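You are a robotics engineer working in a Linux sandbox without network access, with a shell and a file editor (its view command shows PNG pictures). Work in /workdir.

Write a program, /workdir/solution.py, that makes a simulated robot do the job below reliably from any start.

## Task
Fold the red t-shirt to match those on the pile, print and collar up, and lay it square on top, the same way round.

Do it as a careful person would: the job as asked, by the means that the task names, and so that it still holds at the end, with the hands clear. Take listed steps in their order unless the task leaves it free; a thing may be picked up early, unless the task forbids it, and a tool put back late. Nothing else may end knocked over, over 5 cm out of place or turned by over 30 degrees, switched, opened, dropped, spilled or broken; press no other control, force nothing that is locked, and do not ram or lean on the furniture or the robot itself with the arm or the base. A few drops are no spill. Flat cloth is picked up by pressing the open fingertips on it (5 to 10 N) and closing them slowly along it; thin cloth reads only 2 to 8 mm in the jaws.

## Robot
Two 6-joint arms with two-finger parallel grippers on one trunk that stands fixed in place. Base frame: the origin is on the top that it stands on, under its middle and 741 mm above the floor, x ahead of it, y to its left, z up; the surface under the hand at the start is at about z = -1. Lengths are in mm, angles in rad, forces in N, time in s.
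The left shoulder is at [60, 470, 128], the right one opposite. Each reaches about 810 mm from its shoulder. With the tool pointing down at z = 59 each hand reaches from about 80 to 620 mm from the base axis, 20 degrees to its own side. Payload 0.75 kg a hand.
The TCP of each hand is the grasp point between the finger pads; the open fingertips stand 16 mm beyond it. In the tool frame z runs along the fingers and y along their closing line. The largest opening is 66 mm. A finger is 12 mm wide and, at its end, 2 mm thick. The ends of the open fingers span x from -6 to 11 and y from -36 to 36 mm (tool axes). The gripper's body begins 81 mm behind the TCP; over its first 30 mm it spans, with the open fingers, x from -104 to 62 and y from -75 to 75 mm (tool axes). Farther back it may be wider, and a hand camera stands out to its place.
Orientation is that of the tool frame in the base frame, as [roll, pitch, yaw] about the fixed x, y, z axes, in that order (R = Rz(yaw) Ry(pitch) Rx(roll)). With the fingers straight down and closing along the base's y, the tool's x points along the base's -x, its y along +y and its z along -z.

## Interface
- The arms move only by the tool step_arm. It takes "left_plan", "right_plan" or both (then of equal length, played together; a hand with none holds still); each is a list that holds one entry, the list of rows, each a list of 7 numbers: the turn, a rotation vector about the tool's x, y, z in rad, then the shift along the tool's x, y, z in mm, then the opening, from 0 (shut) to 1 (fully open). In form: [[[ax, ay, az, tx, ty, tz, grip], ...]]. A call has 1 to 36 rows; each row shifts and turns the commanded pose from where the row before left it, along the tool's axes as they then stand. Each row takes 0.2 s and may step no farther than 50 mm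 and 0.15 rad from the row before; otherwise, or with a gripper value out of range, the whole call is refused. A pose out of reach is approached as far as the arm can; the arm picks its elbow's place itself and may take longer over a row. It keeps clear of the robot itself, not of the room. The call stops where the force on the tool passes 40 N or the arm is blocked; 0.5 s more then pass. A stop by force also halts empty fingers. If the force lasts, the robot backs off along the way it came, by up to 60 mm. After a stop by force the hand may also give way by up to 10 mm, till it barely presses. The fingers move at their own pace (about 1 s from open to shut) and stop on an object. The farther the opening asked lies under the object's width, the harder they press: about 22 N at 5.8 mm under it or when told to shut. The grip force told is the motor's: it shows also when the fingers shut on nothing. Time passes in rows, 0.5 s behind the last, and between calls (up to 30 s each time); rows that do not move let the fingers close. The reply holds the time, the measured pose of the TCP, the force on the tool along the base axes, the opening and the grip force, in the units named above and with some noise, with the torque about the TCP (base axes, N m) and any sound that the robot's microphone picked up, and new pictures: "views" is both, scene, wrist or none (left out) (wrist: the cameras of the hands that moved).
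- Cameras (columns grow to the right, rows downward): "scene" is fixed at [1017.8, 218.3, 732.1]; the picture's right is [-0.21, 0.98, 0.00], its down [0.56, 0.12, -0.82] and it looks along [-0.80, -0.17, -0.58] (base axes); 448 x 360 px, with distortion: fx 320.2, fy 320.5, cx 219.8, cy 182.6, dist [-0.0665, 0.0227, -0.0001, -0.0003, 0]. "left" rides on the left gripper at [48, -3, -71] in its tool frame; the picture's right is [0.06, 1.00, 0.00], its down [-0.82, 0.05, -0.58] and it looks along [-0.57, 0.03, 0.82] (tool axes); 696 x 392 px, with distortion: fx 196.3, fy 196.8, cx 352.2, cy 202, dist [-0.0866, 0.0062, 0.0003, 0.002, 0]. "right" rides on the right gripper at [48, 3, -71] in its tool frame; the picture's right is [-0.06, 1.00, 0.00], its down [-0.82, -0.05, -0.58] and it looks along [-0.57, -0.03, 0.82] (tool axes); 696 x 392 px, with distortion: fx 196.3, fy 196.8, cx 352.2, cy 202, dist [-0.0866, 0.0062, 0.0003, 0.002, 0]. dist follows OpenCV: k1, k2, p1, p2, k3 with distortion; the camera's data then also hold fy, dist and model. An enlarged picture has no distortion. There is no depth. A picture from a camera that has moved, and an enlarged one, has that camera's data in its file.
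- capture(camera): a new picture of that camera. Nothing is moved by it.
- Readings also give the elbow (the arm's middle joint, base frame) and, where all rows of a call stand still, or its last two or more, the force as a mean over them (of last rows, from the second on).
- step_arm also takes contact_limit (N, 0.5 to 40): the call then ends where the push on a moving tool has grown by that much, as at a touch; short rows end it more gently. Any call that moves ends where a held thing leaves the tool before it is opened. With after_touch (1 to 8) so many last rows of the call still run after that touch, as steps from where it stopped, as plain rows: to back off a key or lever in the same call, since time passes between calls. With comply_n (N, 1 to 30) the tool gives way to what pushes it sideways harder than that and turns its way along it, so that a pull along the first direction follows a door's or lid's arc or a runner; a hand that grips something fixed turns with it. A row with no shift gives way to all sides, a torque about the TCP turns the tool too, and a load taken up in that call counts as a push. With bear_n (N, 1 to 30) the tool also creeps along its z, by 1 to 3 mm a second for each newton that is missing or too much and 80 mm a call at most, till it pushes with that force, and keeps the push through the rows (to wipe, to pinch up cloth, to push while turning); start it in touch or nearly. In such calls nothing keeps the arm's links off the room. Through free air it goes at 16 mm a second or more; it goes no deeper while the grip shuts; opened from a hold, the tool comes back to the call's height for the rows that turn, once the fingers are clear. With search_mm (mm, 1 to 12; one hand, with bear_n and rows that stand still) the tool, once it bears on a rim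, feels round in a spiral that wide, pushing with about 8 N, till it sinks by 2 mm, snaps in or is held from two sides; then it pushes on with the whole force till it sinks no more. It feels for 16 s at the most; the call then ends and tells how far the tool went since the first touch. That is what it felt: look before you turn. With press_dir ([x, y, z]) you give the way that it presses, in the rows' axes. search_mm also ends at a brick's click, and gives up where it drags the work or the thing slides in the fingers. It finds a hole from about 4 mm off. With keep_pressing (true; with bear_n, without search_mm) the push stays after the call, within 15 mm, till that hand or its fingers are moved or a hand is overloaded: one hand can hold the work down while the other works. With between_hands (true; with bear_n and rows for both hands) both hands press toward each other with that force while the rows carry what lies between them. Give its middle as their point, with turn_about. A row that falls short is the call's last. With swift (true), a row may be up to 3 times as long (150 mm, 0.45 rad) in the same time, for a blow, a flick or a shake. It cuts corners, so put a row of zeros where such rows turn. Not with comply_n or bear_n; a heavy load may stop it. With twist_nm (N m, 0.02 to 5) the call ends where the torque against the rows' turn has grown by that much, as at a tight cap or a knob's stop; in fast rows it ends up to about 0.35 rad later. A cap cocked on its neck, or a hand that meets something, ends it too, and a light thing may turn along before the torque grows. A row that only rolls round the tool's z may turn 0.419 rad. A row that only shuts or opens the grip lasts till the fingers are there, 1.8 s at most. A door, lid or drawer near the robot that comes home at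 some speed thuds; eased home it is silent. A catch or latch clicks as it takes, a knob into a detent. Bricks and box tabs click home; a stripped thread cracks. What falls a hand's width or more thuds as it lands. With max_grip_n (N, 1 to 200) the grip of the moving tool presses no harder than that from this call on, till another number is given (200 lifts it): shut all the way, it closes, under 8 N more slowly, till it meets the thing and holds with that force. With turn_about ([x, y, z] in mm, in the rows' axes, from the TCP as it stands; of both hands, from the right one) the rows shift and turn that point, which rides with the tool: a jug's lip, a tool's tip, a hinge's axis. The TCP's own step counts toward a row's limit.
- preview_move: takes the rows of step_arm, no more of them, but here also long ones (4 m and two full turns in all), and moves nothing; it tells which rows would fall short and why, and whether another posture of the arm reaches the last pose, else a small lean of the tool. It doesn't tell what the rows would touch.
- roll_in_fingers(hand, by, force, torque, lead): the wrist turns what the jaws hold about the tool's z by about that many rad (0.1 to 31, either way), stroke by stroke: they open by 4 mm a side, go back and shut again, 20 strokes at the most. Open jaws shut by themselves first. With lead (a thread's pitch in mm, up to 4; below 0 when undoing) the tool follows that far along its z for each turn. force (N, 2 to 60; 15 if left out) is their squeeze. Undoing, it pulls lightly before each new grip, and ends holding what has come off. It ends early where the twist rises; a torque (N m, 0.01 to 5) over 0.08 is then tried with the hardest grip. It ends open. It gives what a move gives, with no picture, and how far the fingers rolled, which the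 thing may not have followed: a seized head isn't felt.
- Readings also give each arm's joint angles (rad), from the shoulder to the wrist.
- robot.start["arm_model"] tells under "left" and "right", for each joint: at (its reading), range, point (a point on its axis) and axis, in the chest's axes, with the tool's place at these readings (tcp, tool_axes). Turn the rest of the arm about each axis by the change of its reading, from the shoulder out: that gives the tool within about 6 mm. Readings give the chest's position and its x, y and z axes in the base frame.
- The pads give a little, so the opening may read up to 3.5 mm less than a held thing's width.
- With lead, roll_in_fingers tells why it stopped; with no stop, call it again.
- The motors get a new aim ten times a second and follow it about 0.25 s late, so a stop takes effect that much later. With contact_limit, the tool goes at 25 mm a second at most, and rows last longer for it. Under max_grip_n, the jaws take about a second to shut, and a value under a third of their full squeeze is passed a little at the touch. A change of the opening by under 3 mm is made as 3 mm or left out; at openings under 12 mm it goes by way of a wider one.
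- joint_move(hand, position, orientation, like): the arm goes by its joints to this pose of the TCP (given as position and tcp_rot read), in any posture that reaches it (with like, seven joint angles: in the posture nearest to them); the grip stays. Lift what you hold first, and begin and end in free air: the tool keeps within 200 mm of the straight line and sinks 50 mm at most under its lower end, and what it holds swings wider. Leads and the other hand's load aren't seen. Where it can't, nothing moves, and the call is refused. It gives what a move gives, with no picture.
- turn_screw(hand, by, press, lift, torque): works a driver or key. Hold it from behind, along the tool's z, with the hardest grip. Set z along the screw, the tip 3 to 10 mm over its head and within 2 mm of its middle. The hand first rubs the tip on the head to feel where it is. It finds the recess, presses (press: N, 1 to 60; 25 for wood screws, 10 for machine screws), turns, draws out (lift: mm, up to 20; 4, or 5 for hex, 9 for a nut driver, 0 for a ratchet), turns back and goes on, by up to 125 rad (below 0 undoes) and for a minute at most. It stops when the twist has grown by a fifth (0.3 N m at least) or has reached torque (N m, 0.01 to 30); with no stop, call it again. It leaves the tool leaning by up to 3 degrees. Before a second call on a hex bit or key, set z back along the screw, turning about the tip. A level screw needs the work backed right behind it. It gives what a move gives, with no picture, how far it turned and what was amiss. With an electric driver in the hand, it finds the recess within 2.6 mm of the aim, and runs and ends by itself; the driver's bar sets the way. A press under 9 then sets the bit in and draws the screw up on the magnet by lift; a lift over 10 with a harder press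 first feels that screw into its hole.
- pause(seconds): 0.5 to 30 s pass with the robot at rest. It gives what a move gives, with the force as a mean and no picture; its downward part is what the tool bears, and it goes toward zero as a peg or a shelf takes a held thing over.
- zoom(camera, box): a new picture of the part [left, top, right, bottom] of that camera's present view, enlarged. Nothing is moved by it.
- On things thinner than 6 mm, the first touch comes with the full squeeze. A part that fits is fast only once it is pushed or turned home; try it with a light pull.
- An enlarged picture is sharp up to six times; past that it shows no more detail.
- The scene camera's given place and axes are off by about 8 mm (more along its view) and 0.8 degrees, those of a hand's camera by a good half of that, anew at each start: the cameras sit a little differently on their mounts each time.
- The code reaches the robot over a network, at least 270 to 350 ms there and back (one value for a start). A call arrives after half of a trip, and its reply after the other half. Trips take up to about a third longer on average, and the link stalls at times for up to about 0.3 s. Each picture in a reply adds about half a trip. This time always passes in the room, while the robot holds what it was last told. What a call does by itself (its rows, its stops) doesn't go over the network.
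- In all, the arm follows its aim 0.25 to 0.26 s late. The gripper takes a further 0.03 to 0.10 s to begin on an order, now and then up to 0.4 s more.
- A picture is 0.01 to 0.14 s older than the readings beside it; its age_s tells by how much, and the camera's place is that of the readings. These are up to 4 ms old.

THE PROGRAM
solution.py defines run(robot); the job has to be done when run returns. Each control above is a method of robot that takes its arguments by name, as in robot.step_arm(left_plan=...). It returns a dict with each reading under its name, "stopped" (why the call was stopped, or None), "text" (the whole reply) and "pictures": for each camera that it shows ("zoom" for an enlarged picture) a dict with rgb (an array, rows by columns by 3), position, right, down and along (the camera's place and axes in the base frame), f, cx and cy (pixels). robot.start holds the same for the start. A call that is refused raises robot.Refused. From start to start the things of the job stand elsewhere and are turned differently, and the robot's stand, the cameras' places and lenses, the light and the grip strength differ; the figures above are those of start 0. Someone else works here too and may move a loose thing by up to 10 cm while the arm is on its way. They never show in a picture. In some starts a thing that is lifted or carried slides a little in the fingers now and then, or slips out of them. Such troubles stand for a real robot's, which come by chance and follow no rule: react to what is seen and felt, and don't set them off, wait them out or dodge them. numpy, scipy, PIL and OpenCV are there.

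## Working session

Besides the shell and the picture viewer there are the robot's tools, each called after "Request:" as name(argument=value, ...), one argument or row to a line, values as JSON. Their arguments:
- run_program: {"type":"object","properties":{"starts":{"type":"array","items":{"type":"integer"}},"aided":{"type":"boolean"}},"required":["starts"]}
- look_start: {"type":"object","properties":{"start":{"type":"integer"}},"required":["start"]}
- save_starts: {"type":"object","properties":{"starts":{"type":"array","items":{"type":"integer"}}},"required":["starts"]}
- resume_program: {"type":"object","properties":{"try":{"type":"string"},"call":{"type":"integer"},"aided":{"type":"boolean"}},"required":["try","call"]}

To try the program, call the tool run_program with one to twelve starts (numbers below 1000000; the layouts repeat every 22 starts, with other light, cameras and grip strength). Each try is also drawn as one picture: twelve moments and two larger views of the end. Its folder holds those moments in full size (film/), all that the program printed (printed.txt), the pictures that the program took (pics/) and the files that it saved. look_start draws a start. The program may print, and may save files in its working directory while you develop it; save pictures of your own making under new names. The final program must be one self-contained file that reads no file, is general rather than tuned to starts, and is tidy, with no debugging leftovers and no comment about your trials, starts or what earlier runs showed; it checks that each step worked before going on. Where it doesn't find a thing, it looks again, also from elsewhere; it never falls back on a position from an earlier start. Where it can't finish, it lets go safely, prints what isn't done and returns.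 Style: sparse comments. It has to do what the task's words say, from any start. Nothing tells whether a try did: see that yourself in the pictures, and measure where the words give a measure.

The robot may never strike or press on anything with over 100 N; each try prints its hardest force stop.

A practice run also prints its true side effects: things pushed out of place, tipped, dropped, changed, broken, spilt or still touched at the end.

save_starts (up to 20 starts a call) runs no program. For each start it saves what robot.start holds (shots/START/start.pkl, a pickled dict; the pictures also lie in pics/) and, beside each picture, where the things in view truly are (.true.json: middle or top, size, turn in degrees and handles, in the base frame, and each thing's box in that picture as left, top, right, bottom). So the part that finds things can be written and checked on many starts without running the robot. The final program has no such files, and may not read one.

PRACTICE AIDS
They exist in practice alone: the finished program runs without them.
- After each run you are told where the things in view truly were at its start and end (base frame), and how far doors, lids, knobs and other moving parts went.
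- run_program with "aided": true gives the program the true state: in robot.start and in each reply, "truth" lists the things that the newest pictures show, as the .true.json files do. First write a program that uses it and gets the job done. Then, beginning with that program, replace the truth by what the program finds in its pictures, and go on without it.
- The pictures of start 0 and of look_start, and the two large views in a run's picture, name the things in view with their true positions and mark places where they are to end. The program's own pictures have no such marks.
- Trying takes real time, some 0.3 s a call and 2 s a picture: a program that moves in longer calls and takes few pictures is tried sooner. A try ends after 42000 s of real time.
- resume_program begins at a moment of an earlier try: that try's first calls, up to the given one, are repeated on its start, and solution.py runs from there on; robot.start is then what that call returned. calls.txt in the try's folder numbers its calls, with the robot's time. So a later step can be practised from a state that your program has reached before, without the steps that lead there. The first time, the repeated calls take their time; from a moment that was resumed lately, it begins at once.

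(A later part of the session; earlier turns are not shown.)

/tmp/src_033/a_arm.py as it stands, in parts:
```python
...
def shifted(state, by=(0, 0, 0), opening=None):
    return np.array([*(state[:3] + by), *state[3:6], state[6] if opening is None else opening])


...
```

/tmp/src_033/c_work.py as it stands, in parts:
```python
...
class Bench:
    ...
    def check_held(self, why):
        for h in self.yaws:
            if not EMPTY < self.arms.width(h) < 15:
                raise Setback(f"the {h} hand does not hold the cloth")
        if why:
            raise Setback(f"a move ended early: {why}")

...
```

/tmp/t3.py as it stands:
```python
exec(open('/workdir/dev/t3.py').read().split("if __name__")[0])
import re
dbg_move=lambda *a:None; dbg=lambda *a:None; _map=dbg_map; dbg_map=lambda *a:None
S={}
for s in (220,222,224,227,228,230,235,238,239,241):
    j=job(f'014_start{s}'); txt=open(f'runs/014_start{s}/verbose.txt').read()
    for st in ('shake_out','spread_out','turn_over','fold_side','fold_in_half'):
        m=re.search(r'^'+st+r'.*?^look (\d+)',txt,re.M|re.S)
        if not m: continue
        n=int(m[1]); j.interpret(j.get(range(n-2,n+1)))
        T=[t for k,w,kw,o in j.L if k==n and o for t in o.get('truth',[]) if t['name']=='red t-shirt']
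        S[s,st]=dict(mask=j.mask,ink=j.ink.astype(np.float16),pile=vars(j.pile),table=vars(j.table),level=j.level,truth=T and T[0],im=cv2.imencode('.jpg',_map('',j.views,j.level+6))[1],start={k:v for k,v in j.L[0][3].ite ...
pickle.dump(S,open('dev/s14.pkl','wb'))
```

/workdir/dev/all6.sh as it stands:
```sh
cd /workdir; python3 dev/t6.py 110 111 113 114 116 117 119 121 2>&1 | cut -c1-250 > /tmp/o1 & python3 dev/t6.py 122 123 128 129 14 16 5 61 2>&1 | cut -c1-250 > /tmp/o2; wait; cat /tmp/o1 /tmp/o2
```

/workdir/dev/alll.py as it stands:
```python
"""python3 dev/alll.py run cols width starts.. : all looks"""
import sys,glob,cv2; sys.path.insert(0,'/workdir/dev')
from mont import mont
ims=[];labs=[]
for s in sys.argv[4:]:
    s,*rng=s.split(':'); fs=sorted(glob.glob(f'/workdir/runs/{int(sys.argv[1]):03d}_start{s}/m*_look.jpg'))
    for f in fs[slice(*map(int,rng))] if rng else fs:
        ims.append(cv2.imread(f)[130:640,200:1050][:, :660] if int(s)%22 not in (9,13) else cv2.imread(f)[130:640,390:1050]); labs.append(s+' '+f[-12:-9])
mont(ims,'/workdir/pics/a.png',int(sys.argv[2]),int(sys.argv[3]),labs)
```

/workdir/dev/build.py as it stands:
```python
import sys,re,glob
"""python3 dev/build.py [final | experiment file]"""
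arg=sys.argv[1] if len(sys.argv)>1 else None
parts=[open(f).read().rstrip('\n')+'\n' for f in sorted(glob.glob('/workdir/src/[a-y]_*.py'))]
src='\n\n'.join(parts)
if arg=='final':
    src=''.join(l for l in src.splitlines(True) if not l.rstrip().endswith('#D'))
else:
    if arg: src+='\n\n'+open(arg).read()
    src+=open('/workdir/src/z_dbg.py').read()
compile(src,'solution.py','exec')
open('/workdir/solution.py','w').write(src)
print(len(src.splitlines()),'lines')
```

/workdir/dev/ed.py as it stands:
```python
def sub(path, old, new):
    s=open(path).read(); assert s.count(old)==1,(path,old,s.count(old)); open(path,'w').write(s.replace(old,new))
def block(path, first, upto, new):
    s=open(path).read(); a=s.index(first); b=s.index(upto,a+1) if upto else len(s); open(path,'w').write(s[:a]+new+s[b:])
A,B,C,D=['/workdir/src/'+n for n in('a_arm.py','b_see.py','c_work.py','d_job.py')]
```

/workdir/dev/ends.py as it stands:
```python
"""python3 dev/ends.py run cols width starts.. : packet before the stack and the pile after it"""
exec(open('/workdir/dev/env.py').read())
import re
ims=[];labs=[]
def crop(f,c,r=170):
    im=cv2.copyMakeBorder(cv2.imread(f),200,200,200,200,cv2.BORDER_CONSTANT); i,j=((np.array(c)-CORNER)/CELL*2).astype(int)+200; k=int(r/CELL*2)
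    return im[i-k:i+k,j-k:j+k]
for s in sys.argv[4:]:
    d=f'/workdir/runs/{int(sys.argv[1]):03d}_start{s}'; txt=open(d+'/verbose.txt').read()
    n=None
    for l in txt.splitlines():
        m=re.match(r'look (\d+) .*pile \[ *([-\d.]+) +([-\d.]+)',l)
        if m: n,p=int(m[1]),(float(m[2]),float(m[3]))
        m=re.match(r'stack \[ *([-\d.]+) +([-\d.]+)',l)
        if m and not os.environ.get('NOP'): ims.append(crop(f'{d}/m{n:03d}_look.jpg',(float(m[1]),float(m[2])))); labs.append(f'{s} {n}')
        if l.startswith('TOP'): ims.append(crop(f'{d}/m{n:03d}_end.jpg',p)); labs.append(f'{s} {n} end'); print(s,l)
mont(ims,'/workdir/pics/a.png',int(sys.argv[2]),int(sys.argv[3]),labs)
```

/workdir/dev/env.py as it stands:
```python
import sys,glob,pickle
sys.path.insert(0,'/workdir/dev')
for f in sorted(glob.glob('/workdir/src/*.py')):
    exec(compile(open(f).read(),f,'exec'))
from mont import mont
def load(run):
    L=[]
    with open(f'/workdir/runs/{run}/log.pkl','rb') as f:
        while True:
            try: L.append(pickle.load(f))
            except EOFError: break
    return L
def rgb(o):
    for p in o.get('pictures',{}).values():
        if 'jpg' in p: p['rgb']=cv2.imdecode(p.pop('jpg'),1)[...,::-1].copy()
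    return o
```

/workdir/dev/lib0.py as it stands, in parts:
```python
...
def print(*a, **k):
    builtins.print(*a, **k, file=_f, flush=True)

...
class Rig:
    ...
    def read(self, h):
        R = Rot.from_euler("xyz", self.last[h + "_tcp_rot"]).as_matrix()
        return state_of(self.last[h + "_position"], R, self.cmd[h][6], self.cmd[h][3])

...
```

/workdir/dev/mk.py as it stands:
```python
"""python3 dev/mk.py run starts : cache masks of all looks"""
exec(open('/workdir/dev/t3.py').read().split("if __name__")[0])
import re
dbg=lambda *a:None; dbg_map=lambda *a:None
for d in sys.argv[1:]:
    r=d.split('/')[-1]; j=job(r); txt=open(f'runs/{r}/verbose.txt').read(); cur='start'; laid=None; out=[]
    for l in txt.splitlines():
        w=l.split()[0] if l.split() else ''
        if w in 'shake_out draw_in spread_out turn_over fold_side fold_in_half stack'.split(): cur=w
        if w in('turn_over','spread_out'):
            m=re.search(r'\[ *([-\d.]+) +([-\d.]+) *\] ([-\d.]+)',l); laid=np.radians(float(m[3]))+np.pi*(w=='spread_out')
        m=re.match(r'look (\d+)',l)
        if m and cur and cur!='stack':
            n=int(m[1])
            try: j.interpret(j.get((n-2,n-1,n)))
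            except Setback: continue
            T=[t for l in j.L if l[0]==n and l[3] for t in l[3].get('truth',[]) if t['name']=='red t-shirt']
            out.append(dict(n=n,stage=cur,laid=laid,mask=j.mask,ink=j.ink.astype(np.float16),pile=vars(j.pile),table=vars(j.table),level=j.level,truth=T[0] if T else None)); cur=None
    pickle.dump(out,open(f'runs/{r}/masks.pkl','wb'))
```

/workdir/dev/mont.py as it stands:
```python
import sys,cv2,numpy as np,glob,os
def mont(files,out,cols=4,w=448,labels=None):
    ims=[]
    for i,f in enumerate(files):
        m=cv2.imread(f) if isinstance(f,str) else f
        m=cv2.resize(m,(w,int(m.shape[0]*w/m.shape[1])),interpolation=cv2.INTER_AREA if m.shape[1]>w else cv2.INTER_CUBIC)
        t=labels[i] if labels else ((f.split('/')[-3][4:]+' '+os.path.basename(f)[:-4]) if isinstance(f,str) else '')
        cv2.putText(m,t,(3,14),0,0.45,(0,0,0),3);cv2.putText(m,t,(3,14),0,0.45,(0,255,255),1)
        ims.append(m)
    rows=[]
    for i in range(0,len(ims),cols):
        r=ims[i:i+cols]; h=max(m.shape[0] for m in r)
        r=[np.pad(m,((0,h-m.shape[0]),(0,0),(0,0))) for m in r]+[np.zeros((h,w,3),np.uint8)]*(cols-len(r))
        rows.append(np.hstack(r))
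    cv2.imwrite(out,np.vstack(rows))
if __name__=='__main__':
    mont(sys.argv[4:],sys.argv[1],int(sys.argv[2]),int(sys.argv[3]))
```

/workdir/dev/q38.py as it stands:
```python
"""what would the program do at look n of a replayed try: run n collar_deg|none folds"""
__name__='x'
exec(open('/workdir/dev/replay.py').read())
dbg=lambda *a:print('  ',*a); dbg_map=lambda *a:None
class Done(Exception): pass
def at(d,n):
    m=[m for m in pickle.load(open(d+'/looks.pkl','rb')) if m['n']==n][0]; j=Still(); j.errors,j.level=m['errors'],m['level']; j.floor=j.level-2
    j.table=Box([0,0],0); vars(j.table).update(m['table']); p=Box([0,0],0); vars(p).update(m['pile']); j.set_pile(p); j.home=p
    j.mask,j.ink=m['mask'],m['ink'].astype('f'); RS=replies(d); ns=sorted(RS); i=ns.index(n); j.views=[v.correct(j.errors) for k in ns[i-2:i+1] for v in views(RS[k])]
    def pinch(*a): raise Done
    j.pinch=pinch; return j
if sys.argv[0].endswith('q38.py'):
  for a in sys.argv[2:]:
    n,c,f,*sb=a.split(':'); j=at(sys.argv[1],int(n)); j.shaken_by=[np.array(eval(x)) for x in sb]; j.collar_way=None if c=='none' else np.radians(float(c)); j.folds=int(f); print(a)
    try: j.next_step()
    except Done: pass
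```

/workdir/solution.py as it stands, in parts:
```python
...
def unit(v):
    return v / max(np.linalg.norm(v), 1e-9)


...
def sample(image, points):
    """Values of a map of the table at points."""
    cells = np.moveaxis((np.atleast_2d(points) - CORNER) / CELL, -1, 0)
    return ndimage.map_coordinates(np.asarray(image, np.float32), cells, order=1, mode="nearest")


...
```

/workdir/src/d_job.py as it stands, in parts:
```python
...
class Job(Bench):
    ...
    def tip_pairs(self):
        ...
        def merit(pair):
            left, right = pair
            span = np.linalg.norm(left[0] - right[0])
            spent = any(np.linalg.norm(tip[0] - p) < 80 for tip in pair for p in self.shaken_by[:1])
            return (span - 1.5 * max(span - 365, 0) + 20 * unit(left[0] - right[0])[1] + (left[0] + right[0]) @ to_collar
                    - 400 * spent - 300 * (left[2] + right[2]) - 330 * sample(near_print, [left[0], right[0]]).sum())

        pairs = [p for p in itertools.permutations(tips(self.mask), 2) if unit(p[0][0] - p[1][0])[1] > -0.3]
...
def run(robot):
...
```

```bash
cd /workdir && python3 - <<'E'
exec(open('/workdir/dev/ed.py').read())
sub(D,'''            return (span - 1.5 * max(span - 365, 0) + 20 * unit(left[0] - right[0])[1] + (left[0] + right[0]) @ to_collar
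                    - 400 * spent - 300 * (left[2] + right[2]) - 330 * sample(near_print, [left[0], right[0]]).sum())
''','''            blunt = np.interp([left[2], right[2]], [0, 0.35, 0.42], [0, 105, 126 if self.is_heap else 230]).sum()
            return (span - 1.5 * max(span - 365, 0) + 20 * unit(left[0] - right[0])[1] + (left[0] + right[0]) @ to_collar
                    - 400 * spent - blunt - 330 * sample(near_print, [left[0], right[0]]).sum())
''')
E
python3 dev/q38.py runs/033_start2221 158:none:0:350,-330 192:none:0:350,-330 214:none:0:350,-330 2>&1 | cut -c1-200; sh dev/all6.sh 2>&1 | grep -c "shake spread turnUP turnDOWN again side unstrip half unpack.*stack off"; python3 dev/build.py final; awk 'length>128' solution.py | wc -l; cp -r src /tmp/src_039; cp solution.py /tmp/final_039.py
```

```text
158:none:0:350,-330
   pairs [(133, [265.0, 80.0], [585.0, 25.0]), (127, [585.0, 25.0], [265.0, 80.0]), (112, [265.0, 80.0], [220.0, -252.0])]
   shake_out [187.5 -52.5] -20.0 5 310
   plan 3.85 0 [] {'left': [268.95, 66.57, -5.04, -1.28, 0.11, -0.38, 0.72], 'right': [574.76, 15.46, -5.04, 0.75, 0.44, 0.41, 0.72]}
192:none:0:350,-330
   pairs [(95, [242.0, 65.0], [570.0, 32.0]), (91, [570.0, 32.0], [242.0, 65.0]), (51, [570.0, 32.0], [175.0, -170.0])]
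   shake_out [187.5 -52.5] -20.0 5 310
   plan 4.0 0 [] {'left': [247.59, 51.96, -5.04, -1.2, 0.15, -0.37, 0.72], 'right': [556.33, 29.47, -5.04, 0.74, 0.44, 0.41, 0.72]}
214:none:0:350,-330
   pairs [(145, [222.0, 80.0], [580.0, 32.0]), (140, [580.0, 32.0], [222.0, 80.0]), (99, [222.0, 80.0], [208.0, -265.0])]
   shake_out [187.5 -52.5] -20.0 5 342
   no plan (1337, [('left', [229.0, 68.0], 169), ('right', [569.0, 24.0], 8)])
   shake_out [187.5 -52.5] -20.0 5 342
   plan 3.59 0 [] {'left': [568.71, 24.22, -5.04, -3.29, 0.59, -0.09, 0.72], 'right': [229.33, 67.78, -5.04, -1.06, 0.05, -0.09, 0.72]}
14
1628 lines
0
```

```bash
cd /workdir && sed -n 70,116p src/z_dbg.py | cut -c1-200; cat dev/stages.py | cut -c1-200
```

```text
class _Spy:
    def __init__(self, robot):
        self.robot, self.start = robot, robot.start
        self.keep("start", {}, robot.start)

    def keep(self, what, kw, o):
        o = dict(o)
        o["pictures"] = {c: {**{k: v for k, v in p.items() if k != "rgb"}, "jpg": cv2.imencode(".png", p["rgb"][..., ::-1])[1]} for c, p in o.get("pictures", {}).items()}
        _log.append((_n[0], what, kw, o))
        with open("log.pkl", "ab") as f:
            pickle.dump(_log[-1], f)

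    def __getattr__(self, what):
        if what == "Refused":
            return self.robot.Refused
        def call(**kw):
            _n[0] += 1
            o = getattr(self.robot, what)(**kw)
            self.keep(what, kw, o)
            return o
        return call


def dbg_keep(name, value):
    if _vf[0] is not None:
        with open("log.pkl", "ab") as f:
            pickle.dump((_n[0], name, value, {}), f)


_done = []


def dbg_job(job):
    if _vf[0] is None:
        return
    VAR.update(globals().get("VARS", {}).get(int(os.getcwd().split("start")[-1]), {}))
    for name in "shake_out draw_in spread_out turn_over fold_side fold_in_half stack shove".split():
        def wrapped(*a, f=getattr(job, name), name=name, **k):
            _done.append(name.replace("fold_", "").split("_out")[0].split("_over")[0] + "!")
            if f(*a, **k):
                _done[-1] = _done[-1][:-1]
                return True
            _done.pop()
            return False
        setattr(job, name, wrapped)
"""[ST=..] python3 dev/stages.py run cols width starts.. : first look after each stage"""
exec(open('/workdir/dev/env.py').read())
import re
ims=[];labs=[]
for s in sys.argv[4:]:
    d=f'/workdir/runs/{int(sys.argv[1]):03d}_start{s}'; txt=open(d+'/verbose.txt').read(); cur=None
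    mir=float(re.search(r'pile \[ *[-\d.]+ +([-\d.]+)',txt)[1])<0
    for l in txt.splitlines():
        w=l.split()[0] if l.split() else ''
        if w in os.environ.get('ST','spread_out turn_over fold_side fold_in_half').split(): cur=w
        m=re.match(r'look (\d+)',l)
        if m and cur:
            im=cv2.imread(f'{d}/m{int(m[1]):03d}_look.jpg'); ims.append(im[130:630,210:770] if not mir else im[130:630,480:1040]); labs.append(f'{s} {m[1]} {cur}'); cur=None
mont(ims,'/workdir/pics/a.png',int(sys.argv[2]),int(sys.argv[3]),labs)
```

```bash
cd /workdir && grep -E "look (110|121)" runs/033_start2221/verbose.txt; python3 dev/q38.py runs/033_start2221 121:185:0 2>&1 | cut -c1-200; cat > dev/e10.py <<'E'
VARS = {2222: {"reject": 1}, 2224: {"reject": 1}, 2231: {"reject": 1}, 2236: {"reject": 1},
        2223: {"reject": 3}, 2228: {"reject": 3}, 2235: {"reject": 3}, 2240: {"reject": 3},
        2226: {"lose": (3, "left")}, 2230: {"lose": (5, "right")}, 2241: {}, 2243: {"reject": 2}}
VAR = {"limit": 9000}


def tweak(job):
    is_tidy, carry, count = job.is_tidy, job.carry, [0]

    def picky(box, far):
        ok = is_tidy(box, far)
        if VAR.get("reject") == job.folds:
            del VAR["reject"]
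            dbg("FORCED REJECT")
            return False
        return ok

    def clumsy(*stops, **options):
        carry(*stops, **options)
        count[0] += 1
        if "lose" in VAR and count[0] == VAR["lose"][0]:
            h = VAR["lose"][1]
            dbg("FORCED LOSS")
            job.arms.run([{h: shifted(job.arms.state[h], opening=0.4), "rows": 4}, {h: job.arms.state[h], "rows": 1}, {"rows": 3}])
            job.check_held(None)

    job.is_tidy, job.carry = picky, clumsy
E
python3 dev/build.py dev/e10.py
```

```text
look 110 area 81600.0 pile [329. 251.] -190 207 225
look 121 area 98187.5 pile [329. 251.] -189 207 225
121:185:0
   box 0 [ 376. -126.] 195.0 273 376 ink 0.0 far {'corner': [519.36, 52.51], 'angle': 3.4, 'whole': 0.0}
   turn_over -36 [ 240.  -412.5] 102.0 49 -20 320 416
   plan 1.48 0 [] {'right': [514.78, -8.42, -5.04, 1.31, 0.05, 0.4, 0.72], 'left': [229.48, -56.08, -5.04, 1.53, 0.06, -0.0, 0.65]}
1834 lines
```

Request:
run_program(
  starts=[2222,2223,2224,2226,2228,2230,2231,2235,2236,2240,2241,2243],
  aided=true,
)

```text
start 2222: the program ran to its end; ended at 405 s after 107 calls; force stops 0; side effects: none; picture: runs/039_start2222/film.png
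truly, at the start (base frame, mm): red t-shirt middle [428.0, -251.0, 24.0], its own corners (two of the hem, then the upper outer ends) [[504.0, -277.0, -5.0], [441.0, -223.0, -2.0], [446.0, -166.0, -5.0], [477.0, -344.0, -5.0]], the middle of its top edge [331.0, -220.0, 3.0], 18% lying open; folded red t-shirt middle [290.0, 248.0, 25.0], turned 80.0 degrees; folded red t-shirt middle [281.0, 252.0, 4.0], turned 77.0 degrees
truly, at the end (base frame, mm): red t-shirt middle [286.0, 224.0, 50.0], its own corners (two of the hem, then the upper outer ends) [[200.0, 191.0, 41.0], [236.0, 308.0, 36.0], [232.0, 193.0, 65.0], [251.0, 233.0, 49.0]], the middle of its top edge [163.0, 256.0, 26.0], 29% lying open; folded red t-shirt middle [290.0, 248.0, 25.0], turned 80.0 degrees; folded red t-shirt middle [281.0, 252.0, 4.0], turned 77.0 degrees
shake spread turn turn turn side in_half stack 403.9
The shirt lies folded on the pile.
real 4004 s

start 2223: the program ran to its end; ended at 1311 s after 327 calls; force stops 1, the hardest at 48 N; side effects: none; picture: runs/039_start2223/film.png
truly, at the start (base frame, mm): red t-shirt middle [323.0, -238.0, 30.0], its own corners (two of the hem, then the upper outer ends) [[398.0, -266.0, 2.0], [337.0, -210.0, 4.0], [344.0, -154.0, 1.0], [369.0, -332.0, 1.0]], the middle of its top edge [227.0, -203.0, 9.0], 18% lying open; folded red t-shirt middle [181.0, 214.0, 31.0], turned 102.0 degrees; folded red t-shirt middle [170.0, 204.0, 10.0], turned 99.0 degrees
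truly, at the end (base frame, mm): red t-shirt middle [213.0, 219.0, 56.0], its own corners (two of the hem, then the upper outer ends) [[157.0, 170.0, 43.0], [141.0, 313.0, 47.0], [127.0, 210.0, 55.0], [301.0, 174.0, 58.0]], the middle of its top edge [85.0, 172.0, 44.0], 32% lying open; folded red t-shirt middle [198.0, 226.0, 31.0], turned 102.0 degrees; folded red t-shirt middle [187.0, 216.0, 10.0], turned 99.0 degrees
shove shake spread turn side in_half shake shake spread turn shake spread turn turn turn shake spread turn shake spread shake spread turn turn turn side in_half stack shove 1310.7
The shirt lies folded on the pile.
real 8188 s

start 2224: the program ran to its end; ended at 484 s after 125 calls; force stops 0; side effects: none; picture: runs/039_start2224/film.png
truly, at the start (base frame, mm): red t-shirt middle [293.0, -13.0, 29.0], its own corners (two of the hem, then the upper outer ends) [[359.0, -59.0, 1.0], [313.0, 10.0, 4.0], [334.0, 63.0, 0.0], [314.0, -116.0, 0.0]], the middle of its top edge [208.0, 44.0, 9.0], 18% lying open
truly, at the end (base frame, mm): red t-shirt middle [389.0, 449.0, 57.0], its own corners (two of the hem, then the upper outer ends) [[319.0, 395.0, 46.0], [324.0, 516.0, 42.0], [347.0, 430.0, 69.0], [371.0, 432.0, 65.0]], the middle of its top edge [256.0, 436.0, 43.0], 29% lying open; folded red t-shirt middle [376.0, 447.0, 30.0], turned 98.0 degrees; folded red t-shirt middle [366.0, 444.0, 10.0], turned 97.0 degrees
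shake spread turn turn turn side in_half shove stack shove 483.3
The shirt lies folded on the pile.
real 4216 s

start 2226: the program ran to its end; ended at 423 s after 117 calls; force stops 10, the hardest at 63 N; side effects: none; picture: runs/039_start2226/film.png
truly, at the start (base frame, mm): red t-shirt middle [255.0, -193.0, 28.0], its own corners (two of the hem, then the upper outer ends) [[328.0, -227.0, 0.0], [271.0, -167.0, 3.0], [282.0, -111.0, -1.0], [293.0, -291.0, -1.0]], the middle of its top edge [162.0, -151.0, 7.0], 18% lying open; folded red t-shirt middle [213.0, 202.0, 29.0], turned 86.0 degrees; folded red t-shirt middle [203.0, 205.0, 8.0], turned 83.0 degrees
truly, at the end (base frame, mm): red t-shirt middle [237.0, -80.0, 18.0], its own corners (two of the hem, then the upper outer ends) [[327.0, -53.0, 76.0], [320.0, 41.0, 17.0], [134.0, -141.0, 3.0], [290.0, -70.0, -1.0]], the middle of its top edge [140.0, -199.0, 0.0], 25% lying open; folded red t-shirt middle [193.0, 194.0, 29.0], turned 91.0 degrees; folded red t-shirt middle [198.0, 203.0, 8.0], turned 89.0 degrees
Setback: the left hand does not hold the cloth.
Setback: the right hand does not hold the cloth.
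Setback: the right hand does not hold the cloth.
Setback: the right hand does not hold the cloth.
Setback: the right hand does not hold the cloth.
Setback: the right hand does not hold the cloth.
shove shake spread! shake! shake! shake! shake! shake! shove 422.7
Not done: the shirt does not lie folded on the pile.
real 3658 s

start 2228: the program ran to its end; ended at 687 s after 169 calls; force stops 2, the hardest at 53 N; side effects: none; picture: runs/039_start2228/film.png
truly, at the start (base frame, mm): red t-shirt middle [302.0, -157.0, 27.0], its own corners (two of the hem, then the upper outer ends) [[381.0, -168.0, -1.0], [309.0, -128.0, 2.0], [303.0, -71.0, -2.0], [368.0, -239.0, -2.0]], the middle of its top edge [201.0, -145.0, 7.0], 18% lying open; folded red t-shirt middle [192.0, 259.0, 29.0], turned 118.0 degrees; folded red t-shirt middle [185.0, 251.0, 8.0], turned 116.0 degrees
truly, at the end (base frame, mm): red t-shirt middle [197.0, 261.0, 51.0], its own corners (two of the hem, then the upper outer ends) [[164.0, 176.0, 48.0], [129.0, 275.0, 48.0], [98.0, 237.0, 47.0], [237.0, 197.0, 54.0]], the middle of its top edge [86.0, 184.0, 24.0], 32% lying open; folded red t-shirt middle [192.0, 259.0, 29.0], turned 118.0 degrees; folded red t-shirt middle [186.0, 251.0, 8.0], turned 116.0 degrees
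Setback: the right hand does not hold the cloth.
shake spread turn side in_half shake! draw_in shake shake spread turn side in_half stack 686.5
The shirt lies folded on the pile.
real 5410 s

start 2230: the program ran to its end; ended at 872 s after 223 calls; force stops 1, the hardest at 47 N; side effects: none; picture: runs/039_start2230/film.png
truly, at the start (base frame, mm): red t-shirt middle [250.0, -8.0, 28.0], its own corners (two of the hem, then the upper outer ends) [[327.0, -29.0, -1.0], [261.0, 21.0, 2.0], [263.0, 78.0, -1.0], [304.0, -98.0, -1.0]], the middle of its top edge [151.0, 18.0, 7.0], 18% lying open; folded red t-shirt middle [367.0, 366.0, 29.0], turned 66.0 degrees; folded red t-shirt middle [357.0, 366.0, 8.0], turned 64.0 degrees
truly, at the end (base frame, mm): red t-shirt middle [374.0, 359.0, 53.0], its own corners (two of the hem, then the upper outer ends) [[276.0, 316.0, 46.0], [327.0, 426.0, 42.0], [310.0, 374.0, 44.0], [345.0, 303.0, 49.0]], the middle of its top edge [257.0, 399.0, 41.0], 31% lying open; folded red t-shirt middle [366.0, 366.0, 29.0], turned 66.0 degrees; folded red t-shirt middle [358.0, 370.0, 8.0], turned 64.0 degrees
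Setback: the right hand does not hold the cloth.
Setback: the right hand does not hold the cloth.
Setback: the right hand does not hold the cloth.
shake spread turn! shake spread turn shake spread! spread! shake shake shake spread turn side in_half shove stack shove 871.8
The shirt lies folded on the pile.
real 6029 s

start 2231: the program ran to its end; ended at 1559 s after 396 calls; force stops 3, the hardest at 49 N; side effects: none; picture: runs/039_start2231/film.png
truly, at the start (base frame, mm): red t-shirt middle [117.0, 153.0, 26.0], its own corners (two of the hem, then the upper outer ends) [[39.0, 171.0, -2.0], [107.0, 124.0, 1.0], [108.0, 67.0, -3.0], [59.0, 241.0, -3.0]], the middle of its top edge [217.0, 132.0, 5.0], 18% lying open; folded red t-shirt middle [219.0, -259.0, 27.0], turned -104.0 degrees; folded red t-shirt middle [229.0, -260.0, 6.0], turned -106.0 degrees
truly, at the end (base frame, mm): red t-shirt middle [208.0, -264.0, 52.0], its own corners (two of the hem, then the upper outer ends) [[249.0, -196.0, 47.0], [254.0, -312.0, 45.0], [187.0, -323.0, 54.0], [275.0, -275.0, 42.0]], the middle of its top edge [323.0, -343.0, 36.0], 30% lying open; folded red t-shirt middle [224.0, -238.0, 27.0], turned -100.0 degrees; folded red t-shirt middle [231.0, -248.0, 6.0], turned -102.0 degrees
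Setback: the right hand does not hold the cloth.
Setback: the left hand does not hold the cloth.
Setback: the pile is not where it was pushed.
shake spread spread turn turn turn side in_half shake spread turn shake! spread shake shake shake shake shake spread turn turn shake! shake shake spread turn turn turn side in_half shove! stack shove shove shove 1558.7
The shirt lies folded on the pile.
real 9613 s

start 2235: the program ran to its end; ended at 920 s after 236 calls; force stops 1, the hardest at 40 N; side effects: none; picture: runs/039_start2235/film.png
truly, at the start (base frame, mm): red t-shirt middle [127.0, 137.0, 27.0], its own corners (two of the hem, then the upper outer ends) [[53.0, 168.0, -1.0], [112.0, 110.0, 2.0], [104.0, 54.0, -2.0], [84.0, 233.0, -2.0]], the middle of its top edge [222.0, 99.0, 6.0], 18% lying open; folded red t-shirt middle [155.0, -247.0, 28.0], turned -125.0 degrees; folded red t-shirt middle [165.0, -245.0, 7.0], turned -127.0 degrees
truly, at the end (base frame, mm): red t-shirt middle [149.0, -214.0, 54.0], its own corners (two of the hem, then the upper outer ends) [[187.0, -244.0, 46.0], [141.0, -344.0, 46.0], [152.0, -227.0, 55.0], [198.0, -252.0, 46.0]], the middle of its top edge [255.0, -296.0, 38.0], 30% lying open; folded red t-shirt middle [159.0, -224.0, 28.0], turned -125.0 degrees; folded red t-shirt middle [160.0, -225.0, 7.0], turned -128.0 degrees
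Setback: the right hand does not hold the cloth.
Setback: the right hand does not hold the cloth.
shove shake spread spread turn side in_half draw_in shake! shake spread shake! shake spread turn side in_half shove stack shove shove 919.8
The shirt lies folded on the pile.
real 6110 s

start 2236: the program ran to its end; ended at 514 s after 134 calls; force stops 0; side effects: none; picture: runs/039_start2236/film.png
truly, at the start (base frame, mm): red t-shirt middle [228.0, -171.0, 26.0], its own corners (two of the hem, then the upper outer ends) [[307.0, -158.0, -2.0], [227.0, -140.0, 1.0], [205.0, -87.0, -3.0], [314.0, -230.0, -3.0]], the middle of its top edge [127.0, -188.0, 5.0], 18% lying open; folded red t-shirt middle [230.0, 196.0, 27.0], turned 60.0 degrees; folded red t-shirt middle [220.0, 193.0, 6.0], turned 57.0 degrees
truly, at the end (base frame, mm): red t-shirt middle [257.0, 178.0, 53.0], its own corners (two of the hem, then the upper outer ends) [[162.0, 149.0, 44.0], [236.0, 266.0, 42.0], [186.0, 163.0, 67.0], [235.0, 153.0, 48.0]], the middle of its top edge [142.0, 233.0, 39.0], 29% lying open; folded red t-shirt middle [249.0, 191.0, 27.0], turned 67.0 degrees; folded red t-shirt middle [243.0, 197.0, 6.0], turned 64.0 degrees
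shove shake spread turn turn turn side in_half shove stack shove 513.0
The shirt lies folded on the pile.
real 4299 s

start 2240: the program ran to its end; ended at 753 s after 195 calls; force stops 1, the hardest at 45 N; side effects: none; picture: runs/039_start2240/film.png
truly, at the start (base frame, mm): red t-shirt middle [410.0, -240.0, 28.0], its own corners (two of the hem, then the upper outer ends) [[484.0, -270.0, -1.0], [424.0, -213.0, 2.0], [432.0, -157.0, -1.0], [454.0, -335.0, -1.0]], the middle of its top edge [314.0, -204.0, 7.0], 18% lying open; folded red t-shirt middle [294.0, 278.0, 29.0], turned 107.0 degrees; folded red t-shirt middle [284.0, 264.0, 8.0], turned 105.0 degrees
truly, at the end (base frame, mm): red t-shirt middle [305.0, 269.0, 53.0], its own corners (two of the hem, then the upper outer ends) [[244.0, 190.0, 52.0], [224.0, 332.0, 42.0], [252.0, 285.0, 51.0], [334.0, 217.0, 56.0]], the middle of its top edge [184.0, 228.0, 42.0], 30% lying open; folded red t-shirt middle [299.0, 271.0, 29.0], turned 110.0 degrees; folded red t-shirt middle [288.0, 264.0, 8.0], turned 107.0 degrees
shake spread turn side in_half shake shake spread spread turn turn turn side in_half shove stack shove 752.5
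The shirt lies folded on the pile.
real 5549 s

start 2241: the program ran to its end; ended at 501 s after 129 calls; force stops 0; side effects: none; picture: runs/039_start2241/film.png
truly, at the start (base frame, mm): red t-shirt middle [260.0, -254.0, 24.0], its own corners (two of the hem, then the upper outer ends) [[336.0, -279.0, -5.0], [273.0, -226.0, -2.0], [278.0, -169.0, -5.0], [309.0, -346.0, -5.0]], the middle of its top edge [163.0, -222.0, 3.0], 18% lying open; folded red t-shirt middle [285.0, 202.0, 25.0], turned 120.0 degrees; folded red t-shirt middle [279.0, 194.0, 4.0], turned 117.0 degrees
truly, at the end (base frame, mm): red t-shirt middle [293.0, 177.0, 49.0], its own corners (two of the hem, then the upper outer ends) [[245.0, 108.0, 41.0], [189.0, 238.0, 37.0], [265.0, 129.0, 68.0], [311.0, 140.0, 49.0]], the middle of its top edge [180.0, 118.0, 36.0], 30% lying open; folded red t-shirt middle [282.0, 185.0, 25.0], turned 116.0 degrees; folded red t-shirt middle [270.0, 185.0, 4.0], turned 114.0 degrees
shove shake spread turn turn turn side in_half shove stack shove 500.1
The shirt lies folded on the pile.
real 4014 s

start 2243: the program ran to its end; ended at 494 s after 129 calls; force stops 0; side effects: none; picture: runs/039_start2243/film.png
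truly, at the start (base frame, mm): red t-shirt middle [388.0, -104.0, 22.0], its own corners (two of the hem, then the upper outer ends) [[450.0, -154.0, -6.0], [410.0, -82.0, -3.0], [433.0, -31.0, -7.0], [402.0, -208.0, -7.0]], the middle of its top edge [307.0, -41.0, 2.0], 18% lying open; folded red t-shirt middle [314.0, 346.0, 23.0], turned 118.0 degrees; folded red t-shirt middle [307.0, 338.0, 3.0], turned 116.0 degrees
truly, at the end (base frame, mm): red t-shirt middle [342.0, 337.0, 50.0], its own corners (two of the hem, then the upper outer ends) [[266.0, 247.0, 42.0], [283.0, 397.0, 47.0], [269.0, 347.0, 44.0], [402.0, 286.0, 53.0]], the middle of its top edge [216.0, 272.0, 36.0], 28% lying open; folded red t-shirt middle [333.0, 337.0, 23.0], turned 101.0 degrees; folded red t-shirt middle [319.0, 335.0, 3.0], turned 100.0 degrees
shake spread turn side turn turn side in_half shove stack shove 493.8
The shirt lies folded on the pile.
real 4173 s
```

```bash
cd /workdir && python3 dev/build.py final && (python3 dev/mk.py runs/039_start222* > /tmp/r1.txt 2>&1 & python3 dev/mk.py runs/039_start22[34]* > /tmp/r2.txt 2>&1; wait); awk '/FORCED LOSS/{f=1} f' runs/039_start2226/verbose.txt | grep -v "tour<" | sed -E 's/ t=[0-9.]+ real=[0-9]+//; s/stops so far: [0-9]+, the hardest at [0-9]+ N//' | cut -c1-215 | sed -n 3,48p
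```

```text
1628 lines
SETBACK the left hand does not hold the cloth
[42] put_down<attempt rows=21  | l [300 177  27] e[ 1 -2  6] F[0 0 6] w0.0 | r [300 -59  27] e[3 0 5] F[0 0 5] w2.5
[43] let_go<put_down rows=8  | l [300 177 164] e[-2  2 -8] F[ 1 -1 -2] w30.1 | r [300 -59 164] e[  2  -2 -15] F[ 0  1 -3] w29.4
look 46 area 43293.75 pile [193. 246.] 175.0 208 227 34 [ -1. -58.]
pairs [(150, [318.0, 35.0], [42.0, -175.0]), (138, [358.0, -78.0], [42.0, -175.0]), (126, [42.0, -175.0], [358.0, -78.0])]
shake_out [ 90. -60.] -0.0 137 320
plan 0.36 0 [] {'left': [311.74, 22.24, -3.44, -1.99, -0.16, -0.36, 0.72], 'right': [54.34, -167.53, -3.44, 0.56, 0.34, 0.21, 0.72]}
[47] pinch<take rows=29  | l [312  22 122] e[1 3 2] F[-3  5 -1] w47.7 | r [  54 -168  122] e[ 2 -1  1] F[0 0 3] w47.7
[48] close_on<pinch rows=4  | l [312  22  11] e[ 3 -2  8] F[1 0 3] w47.7 | r [  54 -168   11] e[3 1 1] F[0 1 2] w47.7
[49] close_on<pinch rows=5  | l [310  23 -12] e[ 2 -3 10] F[1 0 8] w47.7 | r [  53 -168   -4] e[4 3 8] F[ -1 -13  30] w45.0
[50] close_on<pinch rows=2  stopped in row 1 (right hand): the force on the tool passed its limit at 44 N (the readings are from after the | l [310  23  18] e[  0  -4 -19] F[ 2 -2  2] w10.8 | r [  53 -168   26] e[  
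[51] close_on<pinch rows=6  | l [310  23  18] e[ -2   2 -12] F[ 0 -1 -4] w5.9 | r [  53 -168   28] e[-1 -1 -6] F[ 0  0 -4] w0.0
REGRIP {'left': np.float64(0.0), 'right': np.float64(-1.0)}
[52] pinch<take rows=5  | r [  54 -168   11] e[-3  3  2] F[0 0 1] w47.7
[53] close_on<pinch rows=3  | r [  60 -164   11] e[-4  5  3] F[ 0 -1  1] w47.7
[54] close_on<pinch rows=5  | r [  63 -167   -5] e[-5  7  9] F[-6 -8 30] w49.0
[55] close_on<pinch rows=2  stopped in row 1 (right hand): the force on the tool passed its limit at 57 N (the readings are from after the | r [  63 -167   25] e[ -7   9 -20] F[-1  1  5] w44.6
[56] close_on<pinch rows=6  | r [  63 -167   26] e[ 2 -6 -5] F[ 0  2 -4] w0.0
SETBACK the right hand does not hold the cloth
[57] let_go<put_down rows=8  | l [316  38 152] e[ -4   1 -22] F[ 1 -2 -3] w30.1 | r [  50 -176  160] e[ 1 -3 -7] F[ 0  2 -3] w30.1
look 60 area 42281.25 pile [193. 246.] 173.0 210 225 34 [  0. -58.]
pairs [(134, [312.0, 32.0], [38.0, -162.0]), (129, [355.0, -78.0], [38.0, -162.0]), (119, [38.0, -162.0], [355.0, -78.0])]
shake_out [ 90. -60.] -0.0 139 313
plan 0.36 0 [] {'left': [306.74, 19.74, -3.44, -1.99, -0.16, -0.36, 0.72], 'right': [51.38, -160.64, -3.44, 0.13, 0.4, 0.05, 0.72]}
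[61] pinch<take rows=29  | l [307  20 122] e[ -2   4 -10] F[-4  5 -1] w48.0 | r [  51 -161  122] e[ 2 -2  2] F[0 0 2] w49.0
[62] close_on<pinch rows=4  | l [307  20  11] e[-2  2 -5] F[ 0 -1  3] w48.0 | r [  51 -161   11] e[ 1 -3  2] F[-1  0  3] w49.0
[63] close_on<pinch rows=5  | l [308  18  -7] e[-1 -1  4] F[-3  6 13] w47.4 | r [  51 -159   -4] e[ 2 -3  8] F[-1 -8 21] w47.1
[64] close_on<pinch rows=2  | l [308  18  23] e[ -3   7 -23] F[ 1 -1 -4] w6.5 | r [  51 -159   26] e[ 4 -8 -6] F[ 0  0 -4] w0.0
REGRIP {'left': np.float64(1.0), 'right': np.float64(-1.0)}
[65] pinch<take rows=5  | l [307  20  11] e[ -1   2 -10] F[ 0 -1  0] w47.4 | r [  51 -161   11] e[ 1 -3  2] F[0 0 3] w47.7
[66] close_on<pinch rows=3  | l [310  26  11] e[-1  0 -6] F[ 0 -1  2] w47.4 | r [  58 -160   11] e[ 1 -2  3] F[0 1 3] w47.7
[67] close_on<pinch rows=5  | l [311  26  -7] e[ 0 -3  3] F[-1  1 12] w47.1 | r [  58 -158   -6] e[ 2 -2 10] F[ -1 -13  28] w45.0
[68] close_on<pinch rows=2  stopped in row 1 (right hand): the force on the tool passed its limit at 40 N (the readings are from after the | l [311  26  23] e[  4  -4 -26] F[-2  2  2] w8.4 | r [  58 -158   24] e[  2
[69] close_on<pinch rows=6  | l [311  26  23] e[ -3   3 -13] F[ 0 -1 -3] w5.9 | r [  58 -158   26] e[ 0  0 -7] F[ 0  0 -4] w0.0
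SETBACK the right hand does not hold the cloth
[70] let_go<put_down rows=8  | l [317  40 157] e[ -3   2 -12] F[ 2 -2 -3] w29.8 | r [  42 -160  160] e[ 2  0 -6] F[ 0  1 -3] w30.1
RESYNC right [ 5.39869616 -0.0239178  -6.51249456]
look 73 area 42000.0 pile [193. 245.] 175.0 206 226 34 [ -1. -57.]
pairs [(155, [322.0, 28.0], [62.0, -195.0]), (151, [365.0, -78.0], [62.0, -195.0]), (86, [365.0, -78.0], [60.0, -125.0])]
shake_out [ 90. -60.] -0.0 137 317
plan 0.36 0 [] {'left': [315.4, 15.44, -3.44, -2.1, -0.2, -0.34, 0.72], 'right': [67.18, -181.81, -3.44, 1.23, 0.13, 0.38, 0.72]}
[74] pinch<take rows=30  | l [315  15 122] e[-1  3  0] F[-4  5 -1] w47.7 | r [  67 -182  122] e[-4  0  5] F[0 0 1] w48.0
[75] close_on<pinch rows=4  | l [315  15  11] e[ 1 -1  4] F[0 0 3] w47.7 | r [  67 -182   11] e[-2  1  7] F[0 2 4] w48.0
[76] close_on<pinch rows=5  stopped in row 5 (right hand): the force on the tool passed its limit at 46 N (the readings are from after the | l [315  16 -12] e[ 2 -4 12] F[ 1 -2  4] w47.1 | r [  68 -183   -6] e[-3  2
[77] close_on<pinch rows=2  | l [315  16  18] e[ -3   1 -12] F[ 2 -3 -2] w8.7 | r [  68 -183   24] e[ 0 -3 -3] F[ 1  1 -5] w0.0
REGRIP {'left': np.float64(1.0), 'right': np.float64(-1.0)}
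```

```bash
cd /workdir && NOP=1 python3 dev/ends.py 039 6 320 2222 2224 2236 2241 2243 2240 2223 2231 2228 2230 2235; cp pics/a.png pics/b.png; python3 dev/alll.py 039 6 320 2226:2:8; python3 -c "
import cv2,numpy as np
cv2.imwrite('pics/a.png',np.vstack([cv2.imread('pics/b.png'),cv2.imread('pics/a.png')]))"
```

```text
2222 TOP [-14.   1.] 209 218 2.0 66.0 [ 1. 39.] [ 20. -11.  -4.   2.]
2224 TOP [ 3. -2.] 206 235 0.0 72.0 [15. 30.] [-4.  9.  7.  4.]
2236 TOP [-6. -7.] 210 223 2.0 66.0 [12. 33.] [10. -3.  6. -0.]
2241 TOP [-6. -6.] 209 225 1.0 64.0 [-1. 39.] [10.  4.  7.  8.]
2243 TOP [ 4. -2.] 201 224 -4.0 74.0 [-14.  41.] [-5.  7.  1.  3.]
2240 TOP [-5. -4.] 221 214 -1.0 66.0 [15. 39.] [14. 13. -1. -1.]
2223 TOP [-1. -3.] 239 233 0.0 62.0 [25. 34.] [22. 17. 10.  6.]
2231 TOP [6. 2.] 213 217 -8.0 72.0 [29. 57.] [ 3. 14. -6. 12.]
2228 TOP [ 1. -1.] 223 247 0.0 62.0 [-7. 48.] [ 6. 27. 10. 19.]
2230 TOP [-4. -6.] 220 235 6.0 60.0 [ 7. 33.] [23.  9.  9.  7.]
2235 TOP [ -3. -20.] 204 205 1.0 74.0 [-11.  35.] [  9.  -2.  12. -25.]
```

View /workdir/pics/a.png

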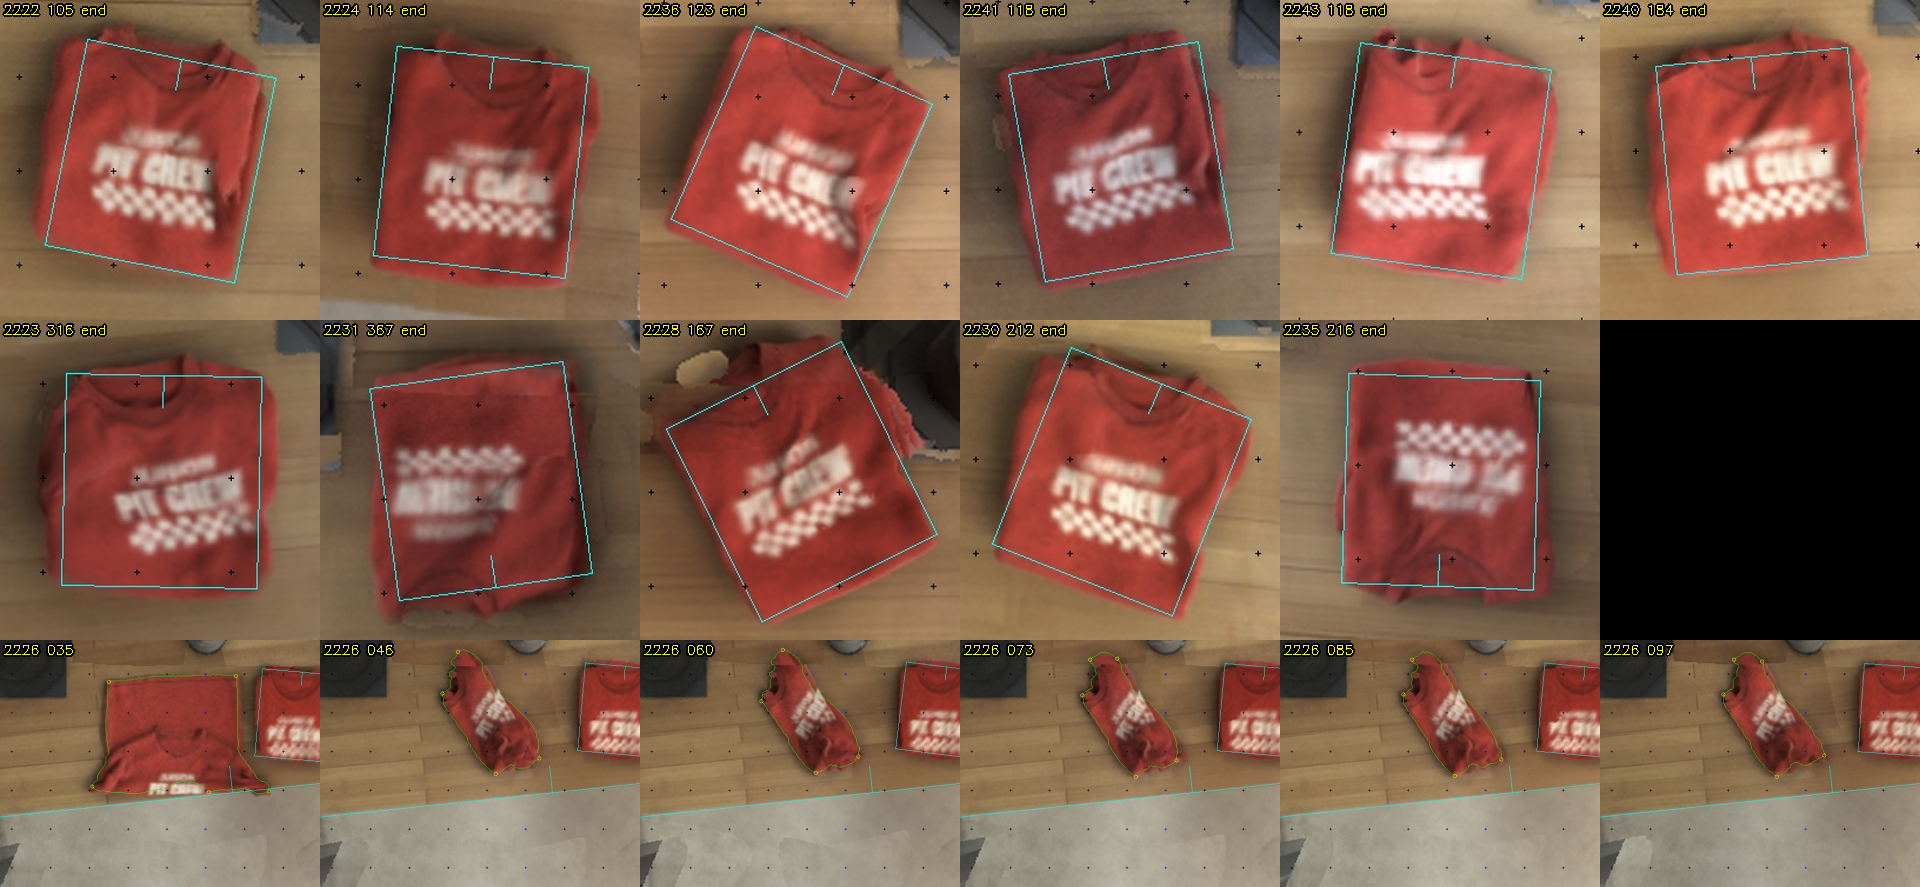

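```bash
cd /workdir && python3 - <<'E'
import re,glob,numpy as np
R=[]
for f in glob.glob('runs/03[019]*/verbose.txt')+glob.glob('runs/025*/verbose.txt'):
    L=[l for l in open(f) if l.startswith('[')]
    for a,b in zip(L,L[1:]):
        if 'close_on' in a and 'rows=5 ' in a and 'close_on' in b and 'rows=5 ' not in b:
            for m in re.finditer(r'\| (\w) \[([^\]]*)\] e\[([^\]]*)\] F\[([^\]]*)\]',a):
                p,e,F=[np.array(x.split(),float) for x in m.groups()[1:]]; w=re.search(r'\| %s .*? w([\d.]+)'%m[1],b)
                if w: R.append((F[2],e[2],np.hypot(p[0]-60,abs(p[1]-(470 if m[1]=='l' else -470))),{'l':'(left hand','r':'(right hand'}[m[1]] in b,float(w[1])))
R=np.array(R); print(len(R))
for a,b in zip([-9,5,10,15,18,21,24,28],[5,10,15,18,21,24,28,99]):
    k=(R[:,0]>=a)&(R[:,0]<b); print(a,b,k.sum(),'stop',R[k,3].mean().round(2),'empty',(R[k,4]<.6).mean().round(2),'lag',np.median(R[k,1]),'reach',np.median(R[k,2]).round())
E
python3 dev/alll.py 039 9 220 2223:6:28 2231:8:31
```

```text
830
-9 5 42 stop 0.0 empty 0.07 lag 9.0 reach 449.0
5 10 101 stop 0.0 empty 0.07 lag 8.0 reach 461.0
10 15 343 stop 0.0 empty 0.01 lag 8.0 reach 523.0
15 18 205 stop 0.0 empty 0.0 lag 9.0 reach 508.0
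18 21 85 stop 0.01 empty 0.0 lag 9.0 reach 441.0
21 24 29 stop 0.03 empty 0.03 lag 8.0 reach 372.0
24 28 12 stop 0.33 empty 0.0 lag 7.0 reach 302.0
28 99 13 stop 0.46 empty 0.0 lag 7.0 reach 288.0
```

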